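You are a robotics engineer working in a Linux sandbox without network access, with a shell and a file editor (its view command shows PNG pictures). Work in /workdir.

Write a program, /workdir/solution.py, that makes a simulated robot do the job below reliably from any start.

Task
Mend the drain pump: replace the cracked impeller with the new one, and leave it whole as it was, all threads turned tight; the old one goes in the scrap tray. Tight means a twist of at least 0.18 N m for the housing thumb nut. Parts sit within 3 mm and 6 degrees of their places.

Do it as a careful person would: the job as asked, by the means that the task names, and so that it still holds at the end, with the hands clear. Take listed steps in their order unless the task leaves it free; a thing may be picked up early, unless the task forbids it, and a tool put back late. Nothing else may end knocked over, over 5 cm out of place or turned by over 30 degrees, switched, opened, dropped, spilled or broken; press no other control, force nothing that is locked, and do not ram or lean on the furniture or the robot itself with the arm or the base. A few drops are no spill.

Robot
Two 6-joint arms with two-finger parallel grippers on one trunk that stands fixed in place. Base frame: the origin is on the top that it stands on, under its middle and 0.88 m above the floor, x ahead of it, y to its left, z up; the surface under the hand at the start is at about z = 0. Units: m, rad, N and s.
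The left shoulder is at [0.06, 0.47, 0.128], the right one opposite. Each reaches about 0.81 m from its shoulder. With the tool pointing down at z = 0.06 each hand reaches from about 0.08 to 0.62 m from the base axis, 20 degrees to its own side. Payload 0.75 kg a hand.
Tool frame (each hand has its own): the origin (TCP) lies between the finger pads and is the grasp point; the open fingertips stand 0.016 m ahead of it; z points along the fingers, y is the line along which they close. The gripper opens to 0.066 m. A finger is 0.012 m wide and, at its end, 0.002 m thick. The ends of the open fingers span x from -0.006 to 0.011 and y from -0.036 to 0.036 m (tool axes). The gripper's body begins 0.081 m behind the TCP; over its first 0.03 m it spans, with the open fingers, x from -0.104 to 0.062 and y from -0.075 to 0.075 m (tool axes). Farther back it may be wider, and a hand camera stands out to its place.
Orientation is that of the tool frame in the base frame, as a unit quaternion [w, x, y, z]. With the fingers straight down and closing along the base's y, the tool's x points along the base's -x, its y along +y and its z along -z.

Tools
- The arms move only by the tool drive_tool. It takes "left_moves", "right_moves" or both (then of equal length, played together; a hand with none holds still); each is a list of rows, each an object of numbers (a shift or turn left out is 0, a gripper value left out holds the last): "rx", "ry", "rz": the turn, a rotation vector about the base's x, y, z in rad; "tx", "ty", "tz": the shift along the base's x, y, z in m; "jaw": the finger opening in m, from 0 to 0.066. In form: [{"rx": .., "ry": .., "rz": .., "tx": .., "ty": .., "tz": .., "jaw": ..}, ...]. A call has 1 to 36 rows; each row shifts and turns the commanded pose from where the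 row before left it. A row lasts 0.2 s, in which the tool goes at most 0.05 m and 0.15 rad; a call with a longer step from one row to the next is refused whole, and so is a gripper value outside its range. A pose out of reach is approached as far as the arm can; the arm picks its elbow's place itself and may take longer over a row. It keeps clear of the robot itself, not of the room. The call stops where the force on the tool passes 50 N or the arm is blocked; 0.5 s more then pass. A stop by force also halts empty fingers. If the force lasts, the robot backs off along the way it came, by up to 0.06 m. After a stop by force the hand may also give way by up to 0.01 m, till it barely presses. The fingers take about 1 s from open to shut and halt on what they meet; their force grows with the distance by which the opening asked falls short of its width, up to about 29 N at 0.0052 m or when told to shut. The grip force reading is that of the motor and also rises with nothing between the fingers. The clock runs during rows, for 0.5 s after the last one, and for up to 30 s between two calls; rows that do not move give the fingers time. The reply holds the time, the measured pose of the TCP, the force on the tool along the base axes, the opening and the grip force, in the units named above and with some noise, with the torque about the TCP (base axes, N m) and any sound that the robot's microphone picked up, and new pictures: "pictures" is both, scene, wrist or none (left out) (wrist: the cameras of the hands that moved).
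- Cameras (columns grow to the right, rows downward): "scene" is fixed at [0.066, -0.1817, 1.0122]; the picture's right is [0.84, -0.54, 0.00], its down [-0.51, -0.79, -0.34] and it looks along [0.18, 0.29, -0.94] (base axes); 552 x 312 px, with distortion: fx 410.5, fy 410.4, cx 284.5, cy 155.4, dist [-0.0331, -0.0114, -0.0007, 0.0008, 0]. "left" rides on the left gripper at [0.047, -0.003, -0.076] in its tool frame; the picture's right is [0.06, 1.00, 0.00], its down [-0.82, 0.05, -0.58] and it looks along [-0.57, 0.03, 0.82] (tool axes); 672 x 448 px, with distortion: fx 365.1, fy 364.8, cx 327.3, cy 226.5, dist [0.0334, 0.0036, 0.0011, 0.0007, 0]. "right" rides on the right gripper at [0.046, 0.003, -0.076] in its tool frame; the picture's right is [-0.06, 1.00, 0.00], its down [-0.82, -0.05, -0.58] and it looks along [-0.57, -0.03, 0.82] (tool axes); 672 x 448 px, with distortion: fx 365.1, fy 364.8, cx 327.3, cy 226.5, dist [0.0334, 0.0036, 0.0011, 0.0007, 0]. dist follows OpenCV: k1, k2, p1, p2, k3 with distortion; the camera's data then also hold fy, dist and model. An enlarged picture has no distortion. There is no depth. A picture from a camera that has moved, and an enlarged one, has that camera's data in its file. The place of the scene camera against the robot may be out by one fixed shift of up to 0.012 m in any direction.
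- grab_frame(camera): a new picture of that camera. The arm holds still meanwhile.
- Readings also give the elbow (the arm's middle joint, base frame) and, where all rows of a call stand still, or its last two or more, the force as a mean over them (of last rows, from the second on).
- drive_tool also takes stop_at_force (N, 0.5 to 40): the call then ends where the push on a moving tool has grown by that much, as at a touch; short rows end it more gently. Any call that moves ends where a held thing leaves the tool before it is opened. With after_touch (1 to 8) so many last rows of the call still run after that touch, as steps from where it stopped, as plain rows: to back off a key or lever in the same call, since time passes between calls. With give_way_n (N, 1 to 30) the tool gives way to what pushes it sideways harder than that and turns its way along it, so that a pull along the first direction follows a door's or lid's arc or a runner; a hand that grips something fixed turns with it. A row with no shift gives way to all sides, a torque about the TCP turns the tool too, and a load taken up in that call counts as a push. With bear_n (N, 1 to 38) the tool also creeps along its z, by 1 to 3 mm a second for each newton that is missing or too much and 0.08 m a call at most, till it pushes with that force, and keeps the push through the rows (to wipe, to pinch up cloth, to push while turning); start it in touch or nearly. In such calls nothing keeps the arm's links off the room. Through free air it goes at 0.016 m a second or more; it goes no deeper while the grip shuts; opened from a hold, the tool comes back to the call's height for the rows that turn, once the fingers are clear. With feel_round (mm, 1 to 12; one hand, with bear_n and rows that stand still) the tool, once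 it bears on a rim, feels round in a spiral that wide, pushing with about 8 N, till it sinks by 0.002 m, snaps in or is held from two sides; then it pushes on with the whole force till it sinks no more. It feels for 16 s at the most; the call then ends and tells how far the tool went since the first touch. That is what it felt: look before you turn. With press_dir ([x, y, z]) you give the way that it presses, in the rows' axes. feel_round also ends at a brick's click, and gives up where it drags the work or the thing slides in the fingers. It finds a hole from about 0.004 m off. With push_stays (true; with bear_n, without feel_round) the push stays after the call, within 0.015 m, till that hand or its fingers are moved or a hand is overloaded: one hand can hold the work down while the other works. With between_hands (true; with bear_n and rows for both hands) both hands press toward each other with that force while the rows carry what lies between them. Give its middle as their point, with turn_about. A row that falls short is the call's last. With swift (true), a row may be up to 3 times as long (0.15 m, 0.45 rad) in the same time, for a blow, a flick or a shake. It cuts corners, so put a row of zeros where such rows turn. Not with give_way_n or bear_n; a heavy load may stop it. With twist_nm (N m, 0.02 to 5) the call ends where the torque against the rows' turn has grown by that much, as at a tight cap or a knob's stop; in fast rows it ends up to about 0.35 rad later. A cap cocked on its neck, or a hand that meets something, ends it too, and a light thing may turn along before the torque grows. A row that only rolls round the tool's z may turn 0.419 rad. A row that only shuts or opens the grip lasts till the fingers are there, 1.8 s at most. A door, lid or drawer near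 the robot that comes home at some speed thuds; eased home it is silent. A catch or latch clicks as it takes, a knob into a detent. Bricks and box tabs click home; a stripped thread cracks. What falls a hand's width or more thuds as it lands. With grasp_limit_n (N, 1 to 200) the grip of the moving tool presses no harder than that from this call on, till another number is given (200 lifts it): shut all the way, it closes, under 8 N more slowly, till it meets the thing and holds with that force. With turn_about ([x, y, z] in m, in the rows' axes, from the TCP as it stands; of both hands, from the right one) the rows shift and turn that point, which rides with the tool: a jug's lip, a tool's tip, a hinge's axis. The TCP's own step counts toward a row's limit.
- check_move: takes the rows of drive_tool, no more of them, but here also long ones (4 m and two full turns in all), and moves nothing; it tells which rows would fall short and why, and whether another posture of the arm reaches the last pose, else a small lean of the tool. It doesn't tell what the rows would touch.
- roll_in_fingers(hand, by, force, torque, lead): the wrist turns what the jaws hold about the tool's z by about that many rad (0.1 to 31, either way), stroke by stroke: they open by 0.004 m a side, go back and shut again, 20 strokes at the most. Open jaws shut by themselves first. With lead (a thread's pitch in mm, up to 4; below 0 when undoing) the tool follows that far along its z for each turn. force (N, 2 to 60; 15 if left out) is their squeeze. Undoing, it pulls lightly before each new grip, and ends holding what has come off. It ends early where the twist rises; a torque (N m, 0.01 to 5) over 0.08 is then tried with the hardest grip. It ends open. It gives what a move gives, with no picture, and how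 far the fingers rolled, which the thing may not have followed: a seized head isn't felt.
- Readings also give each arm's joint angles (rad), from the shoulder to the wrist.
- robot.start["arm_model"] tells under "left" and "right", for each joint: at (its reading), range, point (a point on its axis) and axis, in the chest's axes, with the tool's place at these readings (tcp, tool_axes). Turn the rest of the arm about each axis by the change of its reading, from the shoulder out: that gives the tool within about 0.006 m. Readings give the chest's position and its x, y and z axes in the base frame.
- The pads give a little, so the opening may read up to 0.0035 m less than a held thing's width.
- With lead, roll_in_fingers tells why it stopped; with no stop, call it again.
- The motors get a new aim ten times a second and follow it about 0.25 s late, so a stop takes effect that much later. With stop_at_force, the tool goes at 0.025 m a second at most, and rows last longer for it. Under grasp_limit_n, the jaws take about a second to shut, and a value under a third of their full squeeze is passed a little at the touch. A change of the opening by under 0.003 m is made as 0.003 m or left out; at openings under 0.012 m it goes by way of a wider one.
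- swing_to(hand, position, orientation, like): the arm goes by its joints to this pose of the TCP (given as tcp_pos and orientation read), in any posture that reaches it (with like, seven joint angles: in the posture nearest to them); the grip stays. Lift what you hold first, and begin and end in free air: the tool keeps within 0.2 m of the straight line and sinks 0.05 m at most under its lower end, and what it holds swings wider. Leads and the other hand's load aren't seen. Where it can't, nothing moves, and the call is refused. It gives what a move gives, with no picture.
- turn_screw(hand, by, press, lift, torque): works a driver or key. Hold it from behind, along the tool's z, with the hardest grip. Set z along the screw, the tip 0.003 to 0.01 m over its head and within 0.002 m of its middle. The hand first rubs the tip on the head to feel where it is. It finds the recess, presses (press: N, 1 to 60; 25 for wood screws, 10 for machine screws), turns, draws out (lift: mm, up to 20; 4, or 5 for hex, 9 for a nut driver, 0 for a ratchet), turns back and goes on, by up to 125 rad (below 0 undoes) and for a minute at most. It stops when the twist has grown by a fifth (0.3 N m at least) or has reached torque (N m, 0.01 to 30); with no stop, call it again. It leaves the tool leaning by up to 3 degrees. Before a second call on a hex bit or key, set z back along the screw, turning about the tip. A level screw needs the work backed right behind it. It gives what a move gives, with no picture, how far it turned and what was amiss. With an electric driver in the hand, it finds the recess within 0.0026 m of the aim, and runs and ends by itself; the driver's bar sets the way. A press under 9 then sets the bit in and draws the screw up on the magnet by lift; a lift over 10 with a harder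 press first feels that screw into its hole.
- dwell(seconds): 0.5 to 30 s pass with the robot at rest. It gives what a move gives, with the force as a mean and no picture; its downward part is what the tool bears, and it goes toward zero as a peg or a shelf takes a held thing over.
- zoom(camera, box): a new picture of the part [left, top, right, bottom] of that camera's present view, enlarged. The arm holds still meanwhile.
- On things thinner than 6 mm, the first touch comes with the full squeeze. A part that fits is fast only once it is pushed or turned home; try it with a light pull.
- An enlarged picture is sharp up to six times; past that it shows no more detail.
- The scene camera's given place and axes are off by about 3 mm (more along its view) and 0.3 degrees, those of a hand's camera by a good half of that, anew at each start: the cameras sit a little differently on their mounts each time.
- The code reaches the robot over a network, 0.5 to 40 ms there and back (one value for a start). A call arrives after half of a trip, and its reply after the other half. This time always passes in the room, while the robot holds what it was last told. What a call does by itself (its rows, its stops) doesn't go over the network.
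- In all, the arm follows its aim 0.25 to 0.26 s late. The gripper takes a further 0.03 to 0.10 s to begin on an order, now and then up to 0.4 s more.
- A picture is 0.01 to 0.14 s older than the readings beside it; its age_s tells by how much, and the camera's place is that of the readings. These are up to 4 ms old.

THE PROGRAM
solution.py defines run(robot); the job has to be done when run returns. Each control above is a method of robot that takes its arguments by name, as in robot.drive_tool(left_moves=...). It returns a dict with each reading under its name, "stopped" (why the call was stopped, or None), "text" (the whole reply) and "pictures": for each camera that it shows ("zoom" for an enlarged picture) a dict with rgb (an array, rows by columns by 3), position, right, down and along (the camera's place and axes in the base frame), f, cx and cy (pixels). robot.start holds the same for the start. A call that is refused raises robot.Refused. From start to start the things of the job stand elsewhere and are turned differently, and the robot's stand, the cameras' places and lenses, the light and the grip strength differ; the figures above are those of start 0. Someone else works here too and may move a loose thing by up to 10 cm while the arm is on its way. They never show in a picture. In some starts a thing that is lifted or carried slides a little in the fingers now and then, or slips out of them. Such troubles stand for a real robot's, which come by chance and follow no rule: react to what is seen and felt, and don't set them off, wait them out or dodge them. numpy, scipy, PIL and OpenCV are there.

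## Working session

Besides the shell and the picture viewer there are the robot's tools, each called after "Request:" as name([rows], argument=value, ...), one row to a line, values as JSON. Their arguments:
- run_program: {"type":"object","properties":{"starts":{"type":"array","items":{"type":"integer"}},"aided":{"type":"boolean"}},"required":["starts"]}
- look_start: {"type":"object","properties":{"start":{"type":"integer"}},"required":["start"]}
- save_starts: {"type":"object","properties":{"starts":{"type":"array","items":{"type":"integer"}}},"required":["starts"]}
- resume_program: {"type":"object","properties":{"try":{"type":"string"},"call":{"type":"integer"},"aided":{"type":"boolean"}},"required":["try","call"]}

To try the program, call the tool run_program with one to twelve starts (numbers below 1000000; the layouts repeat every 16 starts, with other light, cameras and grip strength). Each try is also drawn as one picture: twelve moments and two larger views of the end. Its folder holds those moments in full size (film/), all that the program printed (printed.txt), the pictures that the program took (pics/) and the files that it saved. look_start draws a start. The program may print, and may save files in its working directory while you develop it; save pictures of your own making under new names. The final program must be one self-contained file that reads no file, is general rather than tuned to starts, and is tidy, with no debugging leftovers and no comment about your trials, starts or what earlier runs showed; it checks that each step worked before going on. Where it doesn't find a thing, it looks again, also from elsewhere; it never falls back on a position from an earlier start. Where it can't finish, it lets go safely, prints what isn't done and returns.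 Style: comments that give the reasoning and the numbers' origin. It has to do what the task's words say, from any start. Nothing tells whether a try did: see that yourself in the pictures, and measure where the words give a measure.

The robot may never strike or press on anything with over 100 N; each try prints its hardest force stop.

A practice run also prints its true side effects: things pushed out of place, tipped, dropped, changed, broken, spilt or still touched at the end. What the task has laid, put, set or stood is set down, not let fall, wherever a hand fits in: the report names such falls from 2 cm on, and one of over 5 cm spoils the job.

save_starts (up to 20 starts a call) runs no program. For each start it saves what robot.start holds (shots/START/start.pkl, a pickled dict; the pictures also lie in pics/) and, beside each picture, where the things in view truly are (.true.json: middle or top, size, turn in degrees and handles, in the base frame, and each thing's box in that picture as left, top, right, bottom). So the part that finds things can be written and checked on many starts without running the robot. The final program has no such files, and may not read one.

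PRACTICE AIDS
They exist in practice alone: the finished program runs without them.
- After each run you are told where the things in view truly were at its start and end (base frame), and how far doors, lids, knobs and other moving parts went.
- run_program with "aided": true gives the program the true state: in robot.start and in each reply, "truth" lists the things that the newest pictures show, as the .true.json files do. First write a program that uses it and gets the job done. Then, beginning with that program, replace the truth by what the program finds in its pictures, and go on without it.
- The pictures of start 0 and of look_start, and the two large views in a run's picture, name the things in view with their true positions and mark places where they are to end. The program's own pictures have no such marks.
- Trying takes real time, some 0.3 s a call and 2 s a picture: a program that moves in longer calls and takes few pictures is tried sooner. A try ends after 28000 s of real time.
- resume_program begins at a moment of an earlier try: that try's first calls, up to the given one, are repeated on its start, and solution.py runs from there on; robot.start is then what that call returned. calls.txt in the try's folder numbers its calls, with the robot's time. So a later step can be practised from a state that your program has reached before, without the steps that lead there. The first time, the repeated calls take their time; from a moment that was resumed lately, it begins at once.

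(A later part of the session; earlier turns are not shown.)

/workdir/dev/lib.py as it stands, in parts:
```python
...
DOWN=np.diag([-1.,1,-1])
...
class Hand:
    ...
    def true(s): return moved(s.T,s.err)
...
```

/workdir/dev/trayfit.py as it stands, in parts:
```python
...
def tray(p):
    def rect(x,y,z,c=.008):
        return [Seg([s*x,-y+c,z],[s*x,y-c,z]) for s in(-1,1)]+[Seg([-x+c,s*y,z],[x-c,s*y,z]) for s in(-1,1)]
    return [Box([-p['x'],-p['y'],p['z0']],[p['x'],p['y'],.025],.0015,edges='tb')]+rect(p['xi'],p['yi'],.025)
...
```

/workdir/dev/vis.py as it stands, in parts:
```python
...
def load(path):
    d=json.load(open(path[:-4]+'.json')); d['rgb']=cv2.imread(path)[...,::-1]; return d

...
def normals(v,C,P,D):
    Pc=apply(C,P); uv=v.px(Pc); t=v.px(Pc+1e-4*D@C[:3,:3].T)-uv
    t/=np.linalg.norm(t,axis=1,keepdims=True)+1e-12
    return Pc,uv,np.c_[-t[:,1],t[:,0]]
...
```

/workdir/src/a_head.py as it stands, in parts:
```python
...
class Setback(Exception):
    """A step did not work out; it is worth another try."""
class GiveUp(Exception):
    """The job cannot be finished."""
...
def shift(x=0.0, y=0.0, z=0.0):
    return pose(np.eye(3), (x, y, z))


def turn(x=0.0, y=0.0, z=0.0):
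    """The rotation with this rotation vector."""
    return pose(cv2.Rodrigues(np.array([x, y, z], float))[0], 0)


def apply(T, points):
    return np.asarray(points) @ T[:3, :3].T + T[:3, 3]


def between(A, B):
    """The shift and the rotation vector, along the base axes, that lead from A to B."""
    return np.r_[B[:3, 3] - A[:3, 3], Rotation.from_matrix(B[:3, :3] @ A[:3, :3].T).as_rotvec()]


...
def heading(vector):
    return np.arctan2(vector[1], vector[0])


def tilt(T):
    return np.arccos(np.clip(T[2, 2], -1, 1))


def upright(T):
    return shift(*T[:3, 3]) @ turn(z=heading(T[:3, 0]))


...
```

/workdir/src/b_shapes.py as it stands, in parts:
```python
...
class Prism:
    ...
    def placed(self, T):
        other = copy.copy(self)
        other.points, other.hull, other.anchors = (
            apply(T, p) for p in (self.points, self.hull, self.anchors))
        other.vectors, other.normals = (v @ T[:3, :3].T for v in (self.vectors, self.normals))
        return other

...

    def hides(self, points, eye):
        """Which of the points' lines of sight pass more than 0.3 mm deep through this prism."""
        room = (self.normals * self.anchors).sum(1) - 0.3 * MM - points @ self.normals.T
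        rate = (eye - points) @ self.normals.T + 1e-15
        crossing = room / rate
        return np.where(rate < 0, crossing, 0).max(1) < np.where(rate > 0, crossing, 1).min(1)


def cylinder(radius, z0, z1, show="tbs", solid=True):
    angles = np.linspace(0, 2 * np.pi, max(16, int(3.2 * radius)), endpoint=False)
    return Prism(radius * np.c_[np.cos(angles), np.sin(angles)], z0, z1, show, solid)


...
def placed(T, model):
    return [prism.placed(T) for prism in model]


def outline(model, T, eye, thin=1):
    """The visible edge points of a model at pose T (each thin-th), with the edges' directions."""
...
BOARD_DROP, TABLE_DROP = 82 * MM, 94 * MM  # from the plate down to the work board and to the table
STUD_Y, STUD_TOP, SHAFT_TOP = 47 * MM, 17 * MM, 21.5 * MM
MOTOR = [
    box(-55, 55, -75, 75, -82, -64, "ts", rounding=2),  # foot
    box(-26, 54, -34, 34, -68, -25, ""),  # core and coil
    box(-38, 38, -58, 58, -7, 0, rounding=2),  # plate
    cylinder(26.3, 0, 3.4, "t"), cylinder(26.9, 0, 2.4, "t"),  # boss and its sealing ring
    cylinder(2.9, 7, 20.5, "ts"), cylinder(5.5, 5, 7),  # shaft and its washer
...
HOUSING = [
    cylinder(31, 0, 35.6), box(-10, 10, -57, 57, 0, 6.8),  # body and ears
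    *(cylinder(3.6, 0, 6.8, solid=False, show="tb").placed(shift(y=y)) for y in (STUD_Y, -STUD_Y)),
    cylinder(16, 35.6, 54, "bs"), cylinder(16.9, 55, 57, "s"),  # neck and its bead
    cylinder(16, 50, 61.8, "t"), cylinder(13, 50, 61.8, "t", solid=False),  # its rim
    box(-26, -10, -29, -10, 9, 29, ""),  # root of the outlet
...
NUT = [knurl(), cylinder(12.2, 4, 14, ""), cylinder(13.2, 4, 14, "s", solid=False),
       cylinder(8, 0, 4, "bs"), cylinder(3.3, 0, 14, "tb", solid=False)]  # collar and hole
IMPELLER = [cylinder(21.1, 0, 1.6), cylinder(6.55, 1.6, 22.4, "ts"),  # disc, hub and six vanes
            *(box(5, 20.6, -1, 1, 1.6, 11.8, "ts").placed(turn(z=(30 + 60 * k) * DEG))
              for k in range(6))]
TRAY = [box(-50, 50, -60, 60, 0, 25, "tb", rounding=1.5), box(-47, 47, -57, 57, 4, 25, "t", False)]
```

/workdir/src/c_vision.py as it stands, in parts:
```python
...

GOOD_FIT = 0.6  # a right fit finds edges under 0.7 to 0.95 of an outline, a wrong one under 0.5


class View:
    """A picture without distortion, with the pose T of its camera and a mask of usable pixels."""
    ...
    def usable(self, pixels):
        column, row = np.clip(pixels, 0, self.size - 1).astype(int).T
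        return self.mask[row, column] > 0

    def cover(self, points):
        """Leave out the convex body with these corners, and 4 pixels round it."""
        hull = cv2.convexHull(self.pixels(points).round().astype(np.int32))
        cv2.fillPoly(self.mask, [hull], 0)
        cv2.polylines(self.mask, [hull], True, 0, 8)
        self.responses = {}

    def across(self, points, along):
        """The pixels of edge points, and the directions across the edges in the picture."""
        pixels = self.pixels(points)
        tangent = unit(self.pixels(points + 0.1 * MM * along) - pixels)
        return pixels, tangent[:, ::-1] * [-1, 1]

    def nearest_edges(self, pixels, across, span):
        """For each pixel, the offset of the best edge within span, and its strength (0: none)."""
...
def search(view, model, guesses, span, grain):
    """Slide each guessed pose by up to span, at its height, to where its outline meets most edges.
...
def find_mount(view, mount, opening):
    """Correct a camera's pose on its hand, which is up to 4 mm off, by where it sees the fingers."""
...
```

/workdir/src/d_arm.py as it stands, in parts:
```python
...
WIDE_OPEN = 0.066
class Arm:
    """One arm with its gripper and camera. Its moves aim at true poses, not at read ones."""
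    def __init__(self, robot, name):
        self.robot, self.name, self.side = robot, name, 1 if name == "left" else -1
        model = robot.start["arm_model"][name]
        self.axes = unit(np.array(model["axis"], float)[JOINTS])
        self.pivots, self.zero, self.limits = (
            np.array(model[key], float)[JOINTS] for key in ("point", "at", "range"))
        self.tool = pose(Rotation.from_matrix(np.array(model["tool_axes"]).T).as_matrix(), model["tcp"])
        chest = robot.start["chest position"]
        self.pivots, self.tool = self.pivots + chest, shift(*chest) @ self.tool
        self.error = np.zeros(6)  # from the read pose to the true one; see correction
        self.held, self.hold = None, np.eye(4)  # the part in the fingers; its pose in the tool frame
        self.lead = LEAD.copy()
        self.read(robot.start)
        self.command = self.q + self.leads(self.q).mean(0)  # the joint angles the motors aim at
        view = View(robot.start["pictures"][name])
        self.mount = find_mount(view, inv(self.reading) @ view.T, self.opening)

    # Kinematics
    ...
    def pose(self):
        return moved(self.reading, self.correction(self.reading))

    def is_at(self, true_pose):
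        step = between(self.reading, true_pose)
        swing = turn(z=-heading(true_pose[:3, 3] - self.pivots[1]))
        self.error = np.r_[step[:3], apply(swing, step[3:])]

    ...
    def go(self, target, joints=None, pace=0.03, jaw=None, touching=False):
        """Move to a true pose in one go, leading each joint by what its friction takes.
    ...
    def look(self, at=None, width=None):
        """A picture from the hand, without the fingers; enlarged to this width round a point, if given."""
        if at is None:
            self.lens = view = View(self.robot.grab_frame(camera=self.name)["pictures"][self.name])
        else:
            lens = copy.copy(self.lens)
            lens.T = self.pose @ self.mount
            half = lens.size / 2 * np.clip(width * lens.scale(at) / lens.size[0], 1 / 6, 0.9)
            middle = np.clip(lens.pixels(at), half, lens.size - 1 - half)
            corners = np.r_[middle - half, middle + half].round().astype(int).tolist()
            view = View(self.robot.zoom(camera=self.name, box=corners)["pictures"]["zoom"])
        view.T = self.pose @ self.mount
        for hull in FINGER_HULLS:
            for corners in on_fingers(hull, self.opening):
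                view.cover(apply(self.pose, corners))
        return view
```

View /tmp/m.png

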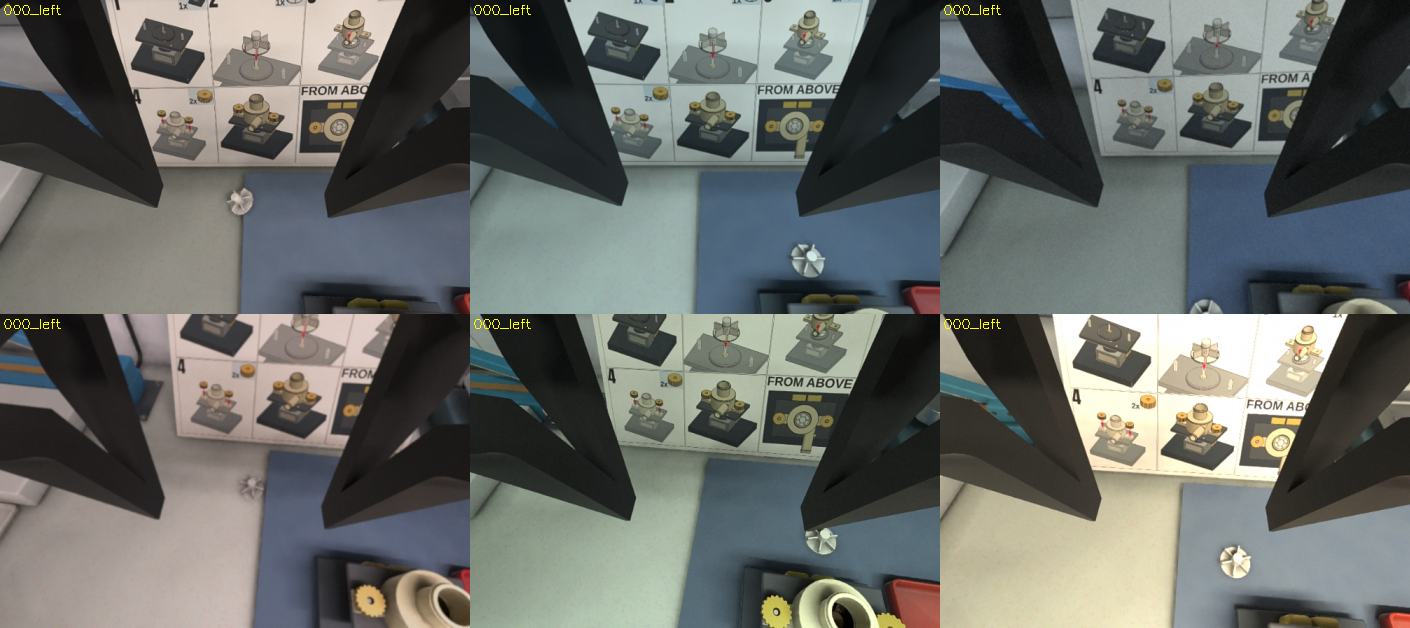

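```bash
cd /workdir; cat > dev/lay.py <<'E'
import json,glob,numpy as np
def layout(s):
    T={}
    for c in('scene','left','right'):
        for x in json.load(open(f'/workdir/shots/{s}/pics/000_{c}.true.json'))['things']: T.setdefault(x['name'],x)
    return T
if __name__=='__main__':
  for s in list(range(16))+[16,17,26,27,32,1003,20012,999999]:
    T=layout(s)
    b=T['drain pump work board']; a=np.radians(b['yaw']+90)
    m=T.get('drain pump motor') or dict(centre=[round(b['centre'][0]-.085*np.cos(a)-.04*np.sin(a),3),round(b['centre'][1]+.04*np.cos(a)-.085*np.sin(a),3)],yaw=b['yaw']); n=T.get('new impeller'); t=T['scrap tray']
    print(s,'pump',m['centre'][:2],m['yaw']+90,'| imp',n and (n['centre'],n['yaw'],n['tilt'],[round(float(n['centre'][i]-m['centre'][i]),3) for i in(0,1)]),'| tray',t['centre'],t['yaw'])
E
python3 dev/lay.py; python3 - <<'E'
import pickle,numpy as np
s=pickle.load(open('/workdir/shots/0/start.pkl','rb'))
for h in('left','right'):
    m=s['arm_model'][h]; print({k:np.round(v,3).tolist() for k,v in m.items()})
E
```

```text
0 pump [0.25, 0.055] 0.0 | imp ([0.436, 0.214, 0.02], -155.0, 29, [0.186, 0.159]) | tray [0.265, -0.105, 0.024] -90.0
1 pump [0.258, 0.057] -2.0 | imp ([0.454, 0.19, 0.019], 131.0, 0, [0.196, 0.133]) | tray [0.266, -0.103, 0.02] -92.0
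2 pump [0.23, 0.079] 0.0 | imp ([0.327, 0.081, 0.018], -90.0, 0, [0.097, 0.002]) | tray [0.244, -0.081, 0.019] -90.0
3 pump [0.251, 0.07] 3.0 | imp ([0.28, 0.191, 0.019], -46.0, 0, [0.029, 0.121]) | tray [0.274, -0.089, 0.02] -87.0
4 pump [0.216, 0.081] 0.0 | imp ([0.326, 0.091, 0.016], -139.0, 0, [0.11, 0.01]) | tray [0.23, -0.079, 0.017] -90.0
5 pump [0.275, 0.01] -2.0 | imp ([0.414, 0.139, 0.016], 135.0, 0, [0.139, 0.129]) | tray [0.285, -0.15, 0.017] -92.0
6 pump [0.273, 0.04] 3.0 | imp ([0.425, 0.195, 0.017], -103.0, 0, [0.152, 0.155]) | tray [0.296, -0.119, 0.018] -87.0
7 pump [0.278, 0.002] 1.0 | imp ([0.462, 0.13, 0.023], 72.0, 0, [0.184, 0.128]) | tray [0.297, -0.158, 0.024] -89.0
8 pump [0.273, 0.008] -2.0 | imp ([0.448, 0.142, 0.02], -83.0, 0, [0.175, 0.134]) | tray [0.282, -0.152, 0.021] -92.0Traceback (most recent call last):
  File "/workdir/dev/lay.py", line 10, in <module>
    b=T['drain pump work board']; a=np.radians(b['yaw']+90)
      ~^^^^^^^^^^^^^^^^^^^^^^^^^
KeyError: 'drain pump work board'
Traceback (most recent call last):
  File "<stdin>", line 4, in <module>
numpy._core._exceptions._UFuncOutputCastingError: Cannot cast ufunc 'multiply' output from dtype('float64') to dtype('bool') with casting rule 'same_kind'
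```

```bash
cd /workdir; python3 - <<'E'
import sys; sys.path.insert(0,'dev')
from lay import *
for s in list(range(9,16))+[16,17,26,27,32,1003,20012,999999]:
    T=layout(s)
    print(s,[(k[-10:],v.get('centre'),v.get('yaw'),v.get('tilt')) for k,v in T.items() if k in('drain pump motor','new impeller','scrap tray','cracked impeller')])
import pickle,numpy as np
s=pickle.load(open('/workdir/shots/0/start.pkl','rb'))
for h in('left','right'):
    m=s['arm_model'][h]; print({k:np.array(v).tolist() for k,v in m.items()})
E
```

```text
9 [('w impeller', [0.269, 0.194, 0.016], 160.0, 0)]
10 [('w impeller', [0.272, 0.214, 0.017], -141.0, 29), ('d impeller', [0.231, 0.053, 0.11], -88.0, 0), ('scrap tray', [0.251, -0.106, 0.022], -88.0, 0), ('pump motor', [0.231, 0.053, 0.061], -88.0, 0)]
11 [('w impeller', [0.323, 0.2, 0.015], 55.0, 0), ('d impeller', [0.257, 0.053, 0.104], -85.0, 0), ('scrap tray', [0.248, -0.093, 0.016], -2.0, 0), ('pump motor', [0.257, 0.053, 0.055], -85.0, 0)]
12 [('w impeller', [0.444, 0.207, 0.004], 71.0, 0), ('d impeller', [0.268, 0.044, 0.106], -94.0, 0), ('pump motor', [0.268, 0.044, 0.057], -94.0, 0), ('scrap tray', [0.271, -0.116, 0.017], -94.0, 0)]
13 [('w impeller', [0.385, 0.152, 0.019], 73.0, 0), ('d impeller', [0.249, 0.022, 0.108], -95.0, 0), ('pump motor', [0.249, 0.022, 0.06], -95.0, 0), ('scrap tray', [0.251, -0.139, 0.02], -95.0, 0)]
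14 [('w impeller', [0.356, -0.007, 0.02], 100.0, 0), ('d impeller', [0.247, 0.031, 0.109], -93.0, 0), ('pump motor', [0.247, 0.031, 0.06], -93.0, 0), ('scrap tray', [0.252, -0.13, 0.021], -93.0, 0)]
15 [('w impeller', [0.364, 0.206, 0.016], -132.0, 0), ('pump motor', [0.253, 0.131, 0.056], -88.0, 0)]
16 [('w impeller', [0.435, 0.214, 0.021], -155.0, 31), ('scrap tray', [0.265, -0.105, 0.024], -90.0, 0), ('pump motor', [0.25, 0.055, 0.064], -90.0, 0)]
17 [('w impeller', [0.454, 0.19, 0.019], 131.0, 0), ('d impeller', [0.258, 0.057, 0.108], -92.0, 0), ('scrap tray', [0.266, -0.103, 0.02], -92.0, 0), ('pump motor', [0.258, 0.057, 0.059], -92.0, 0)]
26 [('w impeller', [0.272, 0.214, 0.017], -141.0, 29), ('d impeller', [0.231, 0.053, 0.11], -88.0, 0), ('scrap tray', [0.251, -0.106, 0.022], -88.0, 0), ('pump motor', [0.231, 0.053, 0.061], -88.0, 0)]
27 [('w impeller', [0.323, 0.2, 0.015], 55.0, 0), ('d impeller', [0.257, 0.053, 0.104], -85.0, 0), ('scrap tray', [0.248, -0.093, 0.016], -2.0, 0), ('pump motor', [0.257, 0.053, 0.055], -85.0, 0)]
32 [('w impeller', [0.436, 0.214, 0.02], -155.0, 29), ('pump motor', [0.25, 0.055, 0.064], -90.0, 0), ('scrap tray', [0.265, -0.105, 0.024], -90.0, 0)]
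1003 [('w impeller', [0.323, 0.2, 0.015], 55.0, 0), ('d impeller', [0.257, 0.053, 0.104], -85.0, 0), ('scrap tray', [0.248, -0.093, 0.016], -2.0, 0), ('pump motor', [0.257, 0.053, 0.055], -85.0, 0)]
20012 [('w impeller', [0.444, 0.207, 0.004], 71.0, 0), ('d impeller', [0.268, 0.044, 0.106], -94.0, 0), ('pump motor', [0.268, 0.044, 0.057], -94.0, 0), ('scrap tray', [0.271, -0.116, 0.017], -94.0, 0)]
999999 [('w impeller', [0.364, 0.206, 0.016], -132.0, 0)]
{'at': [0.86376, 0.08378, 0.00017, 1.20742, 0.00017, 1.87204, 0.85957], 'range': [[-3.05433, 3.05433], [-1.81514, 1.22173], [0.0, 0.0], [0.03491, 3.10669], [-3.05433, 3.05433], [-1.8326, 2.19911], [-3.05433, 3.05433]], 'point': [[0.06, 0.47, -0.048], [0.06, 0.47, 0.0], [0.06, 0.47, 0.0], [0.1148, 0.4058, 0.294], [0.2397, 0.2596, 0.3492], [0.3021, 0.1866, 0.3768], [0.3007, 0.1883, 0.2721]], 'axis': [[0.0, 0.0, -1.0], [0.7603, 0.6495, 0.0], [0.0, 0.0, 0.0], [0.7603, 0.6495, 0.0], [-0.6243, 0.7308, -0.276], [0.7604, 0.6495, -0.0001], [0.0142, -0.0164, 0.9998]], 'slides': [False, False, False, False, False, False, False], 'tcp': [0.2994, 0.1898, 0.1771], 'tool_axes': [[-0.9999, 0.0034, 0.0134], [0.0036, 0.9999, 0.0163], [-0.0134, 0.0164, -0.9998]]}
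{'at': [1.05976, 0.39165, 0.0, 0.76271, 0.00157, 2.00975, 1.05086], 'range': [[-3.05433, 3.05433], [-1.81514, 1.22173], [0.0, 0.0], [0.03491, 3.10669], [-3.05433, 3.05433], [-1.8326, 2.19911], [-3.05433, 3.05433]], 'point': [[0.06, -0.47, -0.048], [0.06, -0.47, 0.0], [0.06, -0.47, 0.0], [0.1429, -0.3221, 0.2546], [0.2324, -0.1626, 0.3355], [0.2771, -0.0828, 0.376], [0.2758, -0.0848, 0.2712]], 'axis': [[0.0, 0.0, 1.0], [-0.8723, 0.4891, 0.0], [0.0, 0.0, 0.0], [-0.8723, 0.4891, 0.0], [0.4472, 0.7977, 0.4046], [-0.8726, 0.4885, 0.0014], [-0.0122, -0.0189, -0.9997]], 'slides': [False, False, False, False, False, False, False], 'tcp': [0.2747, -0.0866, 0.1763], 'tool_axes': [[-0.9999, -0.0086, 0.0116], [-0.0088, 0.9998, -0.0188], [-0.0114, -0.0189, -0.9998]]}
```

```bash
cd /workdir; python3 - <<'E'
import re
p='src/b_shapes.py'; s=open(p).read()
s=s.replace('''    def hides(self, points, eye):
        """Which of the points' lines of sight pass more than 0.3 mm deep through this prism."""
        room = (self.normals * self.anchors).sum(1) - 0.3 * MM - points @ self.normals.T
''','''    def heights(self, points):
        """How far each point lies outside each face."""
        return points @ self.normals.T - (self.normals * self.anchors).sum(1)

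    def hides(self, points, eye):
        """Which of the points' lines of sight pass more than 0.3 mm deep through this prism."""
        room = -self.heights(points) - 0.3 * MM
''')
open(p,'w').write(s)
p='src/d_arm.py'; s=open(p).read()
s=s.replace('''        view = View(robot.start["pictures"][name])
        self.mount = find_mount(view, inv(self.reading) @ view.T, self.opening)
''','''        self.lens = View(robot.start["pictures"][name])
        self.mount = find_mount(self.lens, inv(self.reading) @ self.lens.T, self.opening)
''')
s=s.replace('''            self.lens = view = View(''','''            view = View(''').replace('''            lens = copy.copy(self.lens)
''','''            lens = self.lens
''')
open(p,'w').write(s)
E
cat > src/e_bench.py <<'E'
# ---------------------------------------------------------------------------------------- bench

TIPS = np.array([3, 0, 16.3]) * MM  # the middle of the fingers' ends in the tool frame
CELL = 5 * MM
CELLS = np.stack(np.mgrid[0.10:0.55:CELL, -0.40:0.48:CELL], -1)  # the bench within the arms' reach


def hand_at(point, yaw=0.0, lean=0.0):
    """The hand's pose with the fingertips at a point and the camera looking toward yaw."""
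    return shift(*point) @ turn(z=yaw) @ turn(y=lean) @ DOWN @ shift(*-TIPS)


def wrapped(angle, period=2 * np.pi):
    return (angle + period / 2) % period - period / 2


class Part:
    """A thing of the job, which looks the same after each turn by period (degrees).

    A part of the pump has a seat in the pump's frame. It is gripped with the fingertips so high over
    its underside (tips), the opening then reads width, and at the pump the hand looks toward facing.
    """

    def __init__(self, name, model, period, seat=None, tips=None, width=None, facing=None):
        self.name, self.model, self.period = name, model, period * DEG
        self.seat, self.tips, self.width, self.facing = seat, tips, width, facing
        self.corners = np.vstack([prism.hull for prism in model])
        self.radius = norm(self.corners[:, :2], axis=1).max()
        self.pose = None  # where it was last seen
        self.fitted = False  # whether it is on the pump

    def middle(self, T):
        return apply(T, (self.corners.min(0) + self.corners.max(0)) / 2)

    def turns(self, grain):
        """Turns about its axis through one period, in steps that move its rim by about grain."""
        count = int(np.ceil(self.period * self.radius / grain))
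        return [turn(z=wrapped(self.period * k / count, self.period)) for k in range(count)]


class Bench:
    """The two arms, and what they have seen of the things on the bench."""

    def __init__(self, robot):
        self.arms = self.left, self.right = Arm(robot, "left"), Arm(robot, "right")
        self.busy = self.right  # the arm that is over the bench
        # The fingers pass between a nut and the housing only while they close along the pump's x;
        # from the outer side, the camera has the whole pump in view. The housing is held so that
        # both of its ears are in view.
        self.nuts = [Part(f"{name} thumb nut", NUT, 20, shift(0, side * STUD_Y, 7 * MM),
                          6 * MM, 24 * MM, -side * 90 * DEG)
                     for name, side in (("left", 1), ("right", -1))]
        self.housing = Part("housing", HOUSING, 360, np.eye(4), 42 * MM, 31 * MM, 0.0)
        self.old, self.new = (Part(f"{name} impeller", IMPELLER, 60, shift(z=7 * MM), 16 * MM, 12 * MM)
                              for name in ("cracked", "new"))
        self.parts = [*self.nuts, self.housing, self.old, self.new]
        for part in self.parts:
            part.fitted = part is not self.new
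        self.pump, self.tray = Part("pump", self.pump_model(), 360), Part("scrap tray", TRAY, 180)
        self.board = 0.008  # the height of the work board, to 0.01 m until the pump is found
        self.bare = np.zeros(CELLS.shape[:2], bool)

    def pump_model(self):
        """The pump as it stands. Nuts and impellers turn, so they only hide what is behind them."""
        model = MOTOR + HOUSING * self.housing.fitted
        return model + [cylinder(part.radius / MM + 0.5, 0, 21, "").placed(part.seat)
                        for part in self.parts if part.fitted and part is not self.housing]

    # Moving about

    def rise(self, arm):
        """Go straight up to where the hand and its load clear the pump, which is 0.144 m high."""
        missing = self.board + 0.19 - arm.pose[2, 3]
        if missing > 0.07:  # far out, the arm has to draw in as it rises; not so near the bench
            arm.go(shift(z=0.05) @ arm.pose)
            missing = self.board + 0.19 - arm.pose[2, 3]
        if missing > 5 * MM:
            arm.go(shift(z=missing) @ arm.pose)

    def withdraw(self, arm):
        self.rise(arm)
        arm.go(hand_at((0.27, 0.38 * arm.side, 0.22)))

    def travel(self, arm, target, jaw=None):
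        """Go to a pose over the top of all things, once the other arm has made way."""
        if self.busy is not arm:
            self.withdraw(self.busy)
            self.busy = arm
        way = between(arm.pose, target)
        if norm(way[:2]) > 15 * MM or norm(way[3:]) > 25 * DEG:
            self.rise(arm)
            if target[2, 3] < self.board + 0.18:
                arm.go(shift(z=self.board + 0.19 - target[2, 3]) @ target, jaw=jaw)
        arm.go(target, jaw=jaw)

    # Looking

    def sight_pump(self, arm, level=False):
        """Learn the hand's true pose from how it sees the pump."""
        view, model = arm.look(), self.pump_model()
        for prism in arm.held.model if arm.held else []:
            view.cover(apply(arm.pose @ arm.hold, prism.hull))
        score, T = fit(view, model, [self.pump.pose], level)
        if score < CLEAR_FIT:
            guesses = [self.pump.pose @ turn(z=yaw * DEG) for yaw in (-6, -3, 0, 3, 6)]
            guesses = [guess for _, guess in search(view, model, guesses, 25 * MM, MM)[:3]]
            score, T = fit(view, model, [T] + guesses, level)
        if score < GOOD_FIT:
            raise Setback("the pump is not clearly seen")
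        arm.is_at(self.pump.pose @ inv(T) @ arm.pose)

    def recognise(self, arm, part, guesses, span):
        """Look closely for a part within span of the guessed poses, and note its pose if it is there."""
        view = arm.look(part.middle(guesses[0]), 3 * (part.radius + span))
        grain = part.radius / 25
        guesses = [T @ spin for T in guesses for spin in part.turns(3 * grain)
                   if abs(heading(spin[:, 0])) < 31 * DEG]
        guesses = [T for _, T in search(view, part.model, guesses, span, grain)[:6]]
        score, T = fit(view, part.model, guesses) if guesses else (0, None)
        if score > GOOD_FIT:
            part.pose = T
        return score > GOOD_FIT

    def look_round(self, near):
        """Yield an arm and its view from each of the places that overlook the bench, nearest first."""
        places = [(0.12, 0.06), (0.13, 0.20), (0.18, 0.33), (0.13, -0.12), (0.16, -0.27),
                  (0.29, 0.08), (0.29, 0.20), (0.30, 0.33), (0.28, -0.08), (0.28, -0.24)]
        # The clear part of a view, between the fingers, lies about 0.1 m ahead of the hand.
        for x, y in sorted(places, key=lambda place: norm(near[:2] - place - (0.1, 0))):
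            arm = self.left if y > 0 else self.right
            self.travel(arm, hand_at((x, y, 0.26)), WIDE_OPEN)
            view = arm.look()
            pixels = view.pixels(np.dstack([CELLS, np.full(self.bare.shape, self.board)]).reshape(-1, 3))
            seen = view.usable(pixels)
            self.bare.flat[seen] = view.plain(pixels[seen])
            yield arm, view

    def candidates(self, view, part):
        """The three places in a view that look most like a part, other than those of known things."""
        grain = max(part.radius / 20, MM)
        anchors = CELLS[8::16, 8::16].reshape(-1, 2)  # over 8 cm, the outline changes little
        guesses = [shift(x, y, self.board - part.corners[:, 2].min()) @ spin
                   for x, y in anchors for spin in part.turns(5 * grain)]
        guesses = [T for _, T in search(view, part.model, guesses, 45 * MM, grain)[:40]]
        known = [other for other in (self.pump, *self.parts) if other is not part and other.pose is not None]
        taken = [(other.pose, 0.8 * other.radius) for other in known]
        for _, T in search(view, part.model, guesses, 10 * MM, grain / 2):
            if len(taken) < len(known) + 3 and all(norm((T - U)[:2, 3]) > r for U, r in taken):
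                taken.append((T, part.radius))
                yield T

    def find(self, part, near):
        for arm, view in self.look_round(np.asarray(near)):
            for T in self.candidates(view, part):
                # A small part may hang over the board's edge, tilted by up to 30 degrees.
                tilts = [turn(0.45 * np.cos(a), 0.45 * np.sin(a)) for a in np.arange(8) * np.pi / 4]
                guesses = [T] + [T @ R for R in tilts if part.radius < 30 * MM]
                if self.recognise(arm, part, guesses, 15 * MM):
                    return arm
        raise GiveUp(f"the {part.name} is nowhere to be seen")

    def find_pump(self):
        """Place the pump in the base frame, from two sightings 0.17 m apart.

        The hand's read position is good to a few millimetres, its read orientation is not. So the
        pump's heading is taken from the line between the two positions.
        """
        self.find(self.pump, near=(0.2, 0.05))
        self.pump.pose = upright(self.pump.pose)
        seen, read = [], []
        for point, yaw in (((-0.09, -0.03, 0.12), 20 * DEG), ((0, 0.11, 0.12), -90 * DEG)):
            self.travel(self.left, self.pump.pose @ hand_at(point, yaw))
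            self.sight_pump(self.left)
            hand = inv(self.pump.pose) @ self.left.pose
            seen.append(hand[:3, 3])
            read.append(self.left.reading[:3, 3])
        yaw = heading(read[1] - read[0]) - heading(seen[1] - seen[0])
        self.pump.pose = shift(*np.mean(read, 0)) @ turn(z=yaw) @ shift(*-np.mean(seen, 0))
        self.left.is_at(self.pump.pose @ hand)
        self.board = self.pump.pose[2, 3] - BOARD_DROP
        for part in self.parts:
            if part.fitted:
                part.pose = self.pump.pose @ part.seat

E
python3 - <<'E'
p='/workdir/src/c_vision.py'; s=open(p).read()
s=s.replace('''GOOD_FIT = 0.6  # a right fit finds edges under 0.7 to 0.95 of an outline, a wrong one under 0.5
''','''# A right fit finds edges under 0.7 to 0.95 of an outline, a wrong one under less than 0.5.
GOOD_FIT, CLEAR_FIT = 0.6, 0.75
''')
s=s.replace('''    def cover(self, points):''','''    def plain(self, pixels):
        """Which pixels have no edge near them. Grain and soft shadows change by less than 8 in 7 pixels."""
        smooth = cv2.GaussianBlur(self.image, (0, 0), 1.5)
        contrast = cv2.morphologyEx(smooth, cv2.MORPH_GRADIENT, np.ones((7, 7))).max(2)
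        column, row = pixels.astype(int).T
        return contrast[row, column] < 8

    def cover(self, points):''')
open(p,'w').write(s)
E
cat > dev/shim.py <<'E'

# ======== DEV SHIM ========
import pickle, time, builtins, traceback, functools
np.set_printoptions(suppress=True, linewidth=220, precision=4)
_S = dict(n=0, t=0, truth={}, calls=0, robot=None)
def log(*a):
    with open('log.txt', 'a') as f: builtins.print(f"[{_S['calls']} {_S['t']:.0f}]", *a, file=f)
def print(*a):
    log('PRINT', *a); builtins.print(*a)
def show(x): return f'{(x[:3]*1000).round(1)} {np.degrees(x[3:]).round(1)}'
def showT(T): return f'{(T[:3,3]*1000).round(1)} yaw {heading(T[:3,0])/DEG:.1f} tilt {tilt(T)/DEG:.1f}'
class _Robot:
    def __init__(s, r): s.r = r; s.start = r.start; s.Refused = r.Refused; s.note(r.start)
    def note(s, r):
        _S['t'] = r.get('time', _S['t'])
        if r.get('truth'):
            _S['truth'] = [t for t in r['truth'] if any(k in t['name'] for k in ('impeller', 'nut', 'p housing', 'motor', 'scrap tray'))]
    def __getattr__(s, k):
        f = getattr(s.r, k)
        def g(**kw):
            r = f(**kw); _S['calls'] += 1; s.note(r); return r
        return g
_vi = View.__init__
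def _view_init(s, p):
    _vi(s, p); s.pic = p; s.truth = _S['truth']; _S['n'] += 1; s.n = _S['n']
View.__init__ = _view_init
def save_view(v, **extra):
    pic = dict(v.pic); pic['rgb'] = cv2.imencode('.png', np.ascontiguousarray(pic['rgb']))[1]
    pickle.dump(dict(pic=pic, T=v.T, mask=np.packbits(v.mask), truth=v.truth, **extra), open(f'v{v.n:03d}.pkl', 'wb'))
def overlay(v, model, T):
    im = np.clip((v.image / 16) ** 2 - 4, 0, 255).astype(np.uint8)[..., ::-1].copy()
    im[v.mask == 0] = im[v.mask == 0] * 0.7 + np.array([40, 0, 0])
    if T is not None:
        px, ac = v.across(*outline(model, T, v.T[:3, 3])); ok = v.usable(px)
        if ok.sum():
            off, st = v.nearest_edges(px[ok], ac[ok], 2)
            for p, o, g in zip(px[ok], off, st):
                cv2.circle(im, tuple((p * 16).astype(int).tolist()), 14, (0, 255, 0) if abs(o) < 1 and g > 0 else (0, 0, 255), -1, cv2.LINE_AA, 4)
    return im
_fit = fit
def fit(view, model, guesses, level=False):
    t = time.process_time(); sc, T = _fit(view, model, guesses, level)
    name = {id(NUT): 'nut', id(HOUSING): 'housing', id(IMPELLER): 'imp', id(TRAY): 'tray'}.get(id(model), 'pump')
    log(f'  fit v{view.n:03d} {name} {sc:.2f}', showT(T), 'level' * level, f'{time.process_time()-t:.1f}s')
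    save_view(view, name=name, fitT=T, guesses=guesses, score=sc, fitted=[p.fitted for p in _S['job'].parts])
    cv2.imwrite(f'v{view.n:03d}.jpg', overlay(view, model, T))
    return sc, T
def _wrap(cls, name, after=None, before=None):
    f = getattr(cls, name, None)
    if f is None: return
    @functools.wraps(f)
    def g(s, *a, **k):
        pre = before(s, *a, **k) if before else None
        r = f(s, *a, **k)
        if after: after(s, r, pre, *a, **k)
        return r
    setattr(cls, name, g)
_wrap(Arm, 'go', before=lambda s, target, *a, **k: s.off(target),
      after=lambda s, r, pre, target, joints=None, *a, **k: log('   go', s.name[0], joints or '', show(pre), '->', show(s.off(target)), 'F', s.push, 'w', s.opening, s.sounds))
_wrap(Arm, 'is_at', after=lambda s, *a: log('   err', s.name[0], show(s.error)))
_wrap(Arm, 'look', after=lambda s, v, *a, **k: save_view(v))
def truth(*keys): return [(t['name'], t['centre'], t['yaw'], t['tilt']) for t in _S['truth'] if any(k in t['name'] for k in keys)]
def checkpoint(job, tag):
    for a in job.arms: a.robot = None
    pickle.dump((job.__dict__, _S['calls'], _S['n']), open(f'state_{_S["calls"]}.pkl', 'wb')) if False else None
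    st = dict(calls=_S['calls'], n=_S['n'], busy=job.busy.name,
              job={k: v for k, v in job.__dict__.items() if isinstance(v, (float, int, np.ndarray))},
              parts={p.name: {k: v for k, v in p.__dict__.items() if k in ('pose', 'fitted', 'lost')} for p in job.parts + [job.pump, job.tray]},
              arms={a.name: {k: (v.name if k == 'held' and v else v) for k, v in a.__dict__.items() if k not in ('robot', 'lens')} for a in job.arms},
              lens={a.name: a.lens.pic for a in job.arms})
    pickle.dump(st, open(f'state_{_S["calls"]}.pkl', 'wb'))
    for a in job.arms: a.robot = _S['robot']
    log('## CHECKPOINT', tag)
def begin(robot, cls, state=None):
    _S['robot'] = robot = _Robot(robot)
    if state is None:
        _S['job'] = job = cls(robot); return job
    st = pickle.load(open(state, 'rb'))
    def init(s, robot, name):
        s.__dict__.update(st['arms'][name]); s.robot = robot; s.lens = View(st['lens'][name])
    Arm.__init__ = init
    _S['job'] = job = cls(robot); job.__dict__.update(st['job']); job.busy = getattr(job, st['busy'])
    for p in job.parts + [job.pump, job.tray]:
        p.__dict__.update(st['parts'][p.name])
        for a in job.arms:
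            if isinstance(a.held, str) and a.held == p.name: a.held = p
    _S.update(calls=st['calls'], n=st['n'])
    return job
E
cat > build.py <<'E'
import sys,glob
s='\n'.join(open(f).read() for f in sorted(glob.glob('/workdir/src/*.py'))).rstrip()+'\n'
open('/workdir/dev/core.py','w').write(s)
if len(sys.argv)>1: s+=open('/workdir/dev/shim.py').read()+open(sys.argv[1]).read()
open('/workdir/solution.py','w').write(s)
compile(s,'solution.py','exec'); print(len(s.splitlines()),'lines')
E
cat > dev/t_survey.py <<'E'
def run(robot):
    job = begin(robot, Bench)
    try:
        job.find_pump(); log('## pump', showT(job.pump.pose), truth('motor'))
        checkpoint(job,'pump')
        for arm, view in job.look_round(job.pump.pose[:2,3]): log('view', view.n)
        cv2.imwrite('bare.png', job.bare[::-1, ::-1].astype(np.uint8)*255)
        job.find(job.tray, job.pump.pose[:2,3]+(0,-.1)); log('## tray', showT(job.tray.pose), truth('tray'))
        job.find(job.new, job.pump.pose[:2,3]+(.1,.1)); log('## new', showT(job.new.pose), truth('new'))
    except Exception: log(traceback.format_exc())
E
python3 build.py dev/t_survey.py
cat > /tmp/t1.py <<'E'
import sys; sys.path.insert(0,'/workdir/dev')
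from core import *
import pickle,time,types
from lay import layout
for s in (0,2,12,14,15):
    t=time.time()
    b=Bench(types.SimpleNamespace(start=pickle.load(open(f'/workdir/shots/{s}/start.pkl','rb'))))
    st=b.left.robot.start
    b.left.robot.grab_frame=lambda camera: st
    t1=time.time(); v=b.left.look()
    print(s,[T[:3,3].round(3) for T in b.candidates(v,b.new)],layout(s)['new impeller']['centre'],round(t1-t,1),round(time.time()-t1,1))
E
python3 /tmp/t1.py
```

```text
963 lines
0 [array([0.584, 0.075, 0.008]), array([0.417, 0.208, 0.008]), array([0.556, 0.081, 0.008])] [0.436, 0.214, 0.02] 0.3 0.9
2 [array([0.322, 0.093, 0.008]), array([0.565, 0.126, 0.008]), array([0.565, 0.083, 0.008])] [0.327, 0.081, 0.018] 0.3 1.0
12 [array([ 0.295, -0.052,  0.008]), array([0.449, 0.207, 0.008]), array([0.334, 0.052, 0.008])] [0.444, 0.207, 0.004] 0.3 0.9
14 [array([ 0.351, -0.023,  0.008]), array([ 0.257, -0.042,  0.008]), array([0.602, 0.015, 0.008])] [0.356, -0.007, 0.02] 0.3 1.0
15 [array([0.358, 0.217, 0.008]), array([0.584, 0.166, 0.008]), array([0.558, 0.327, 0.008])] [0.364, 0.206, 0.016] 0.3 0.8
```

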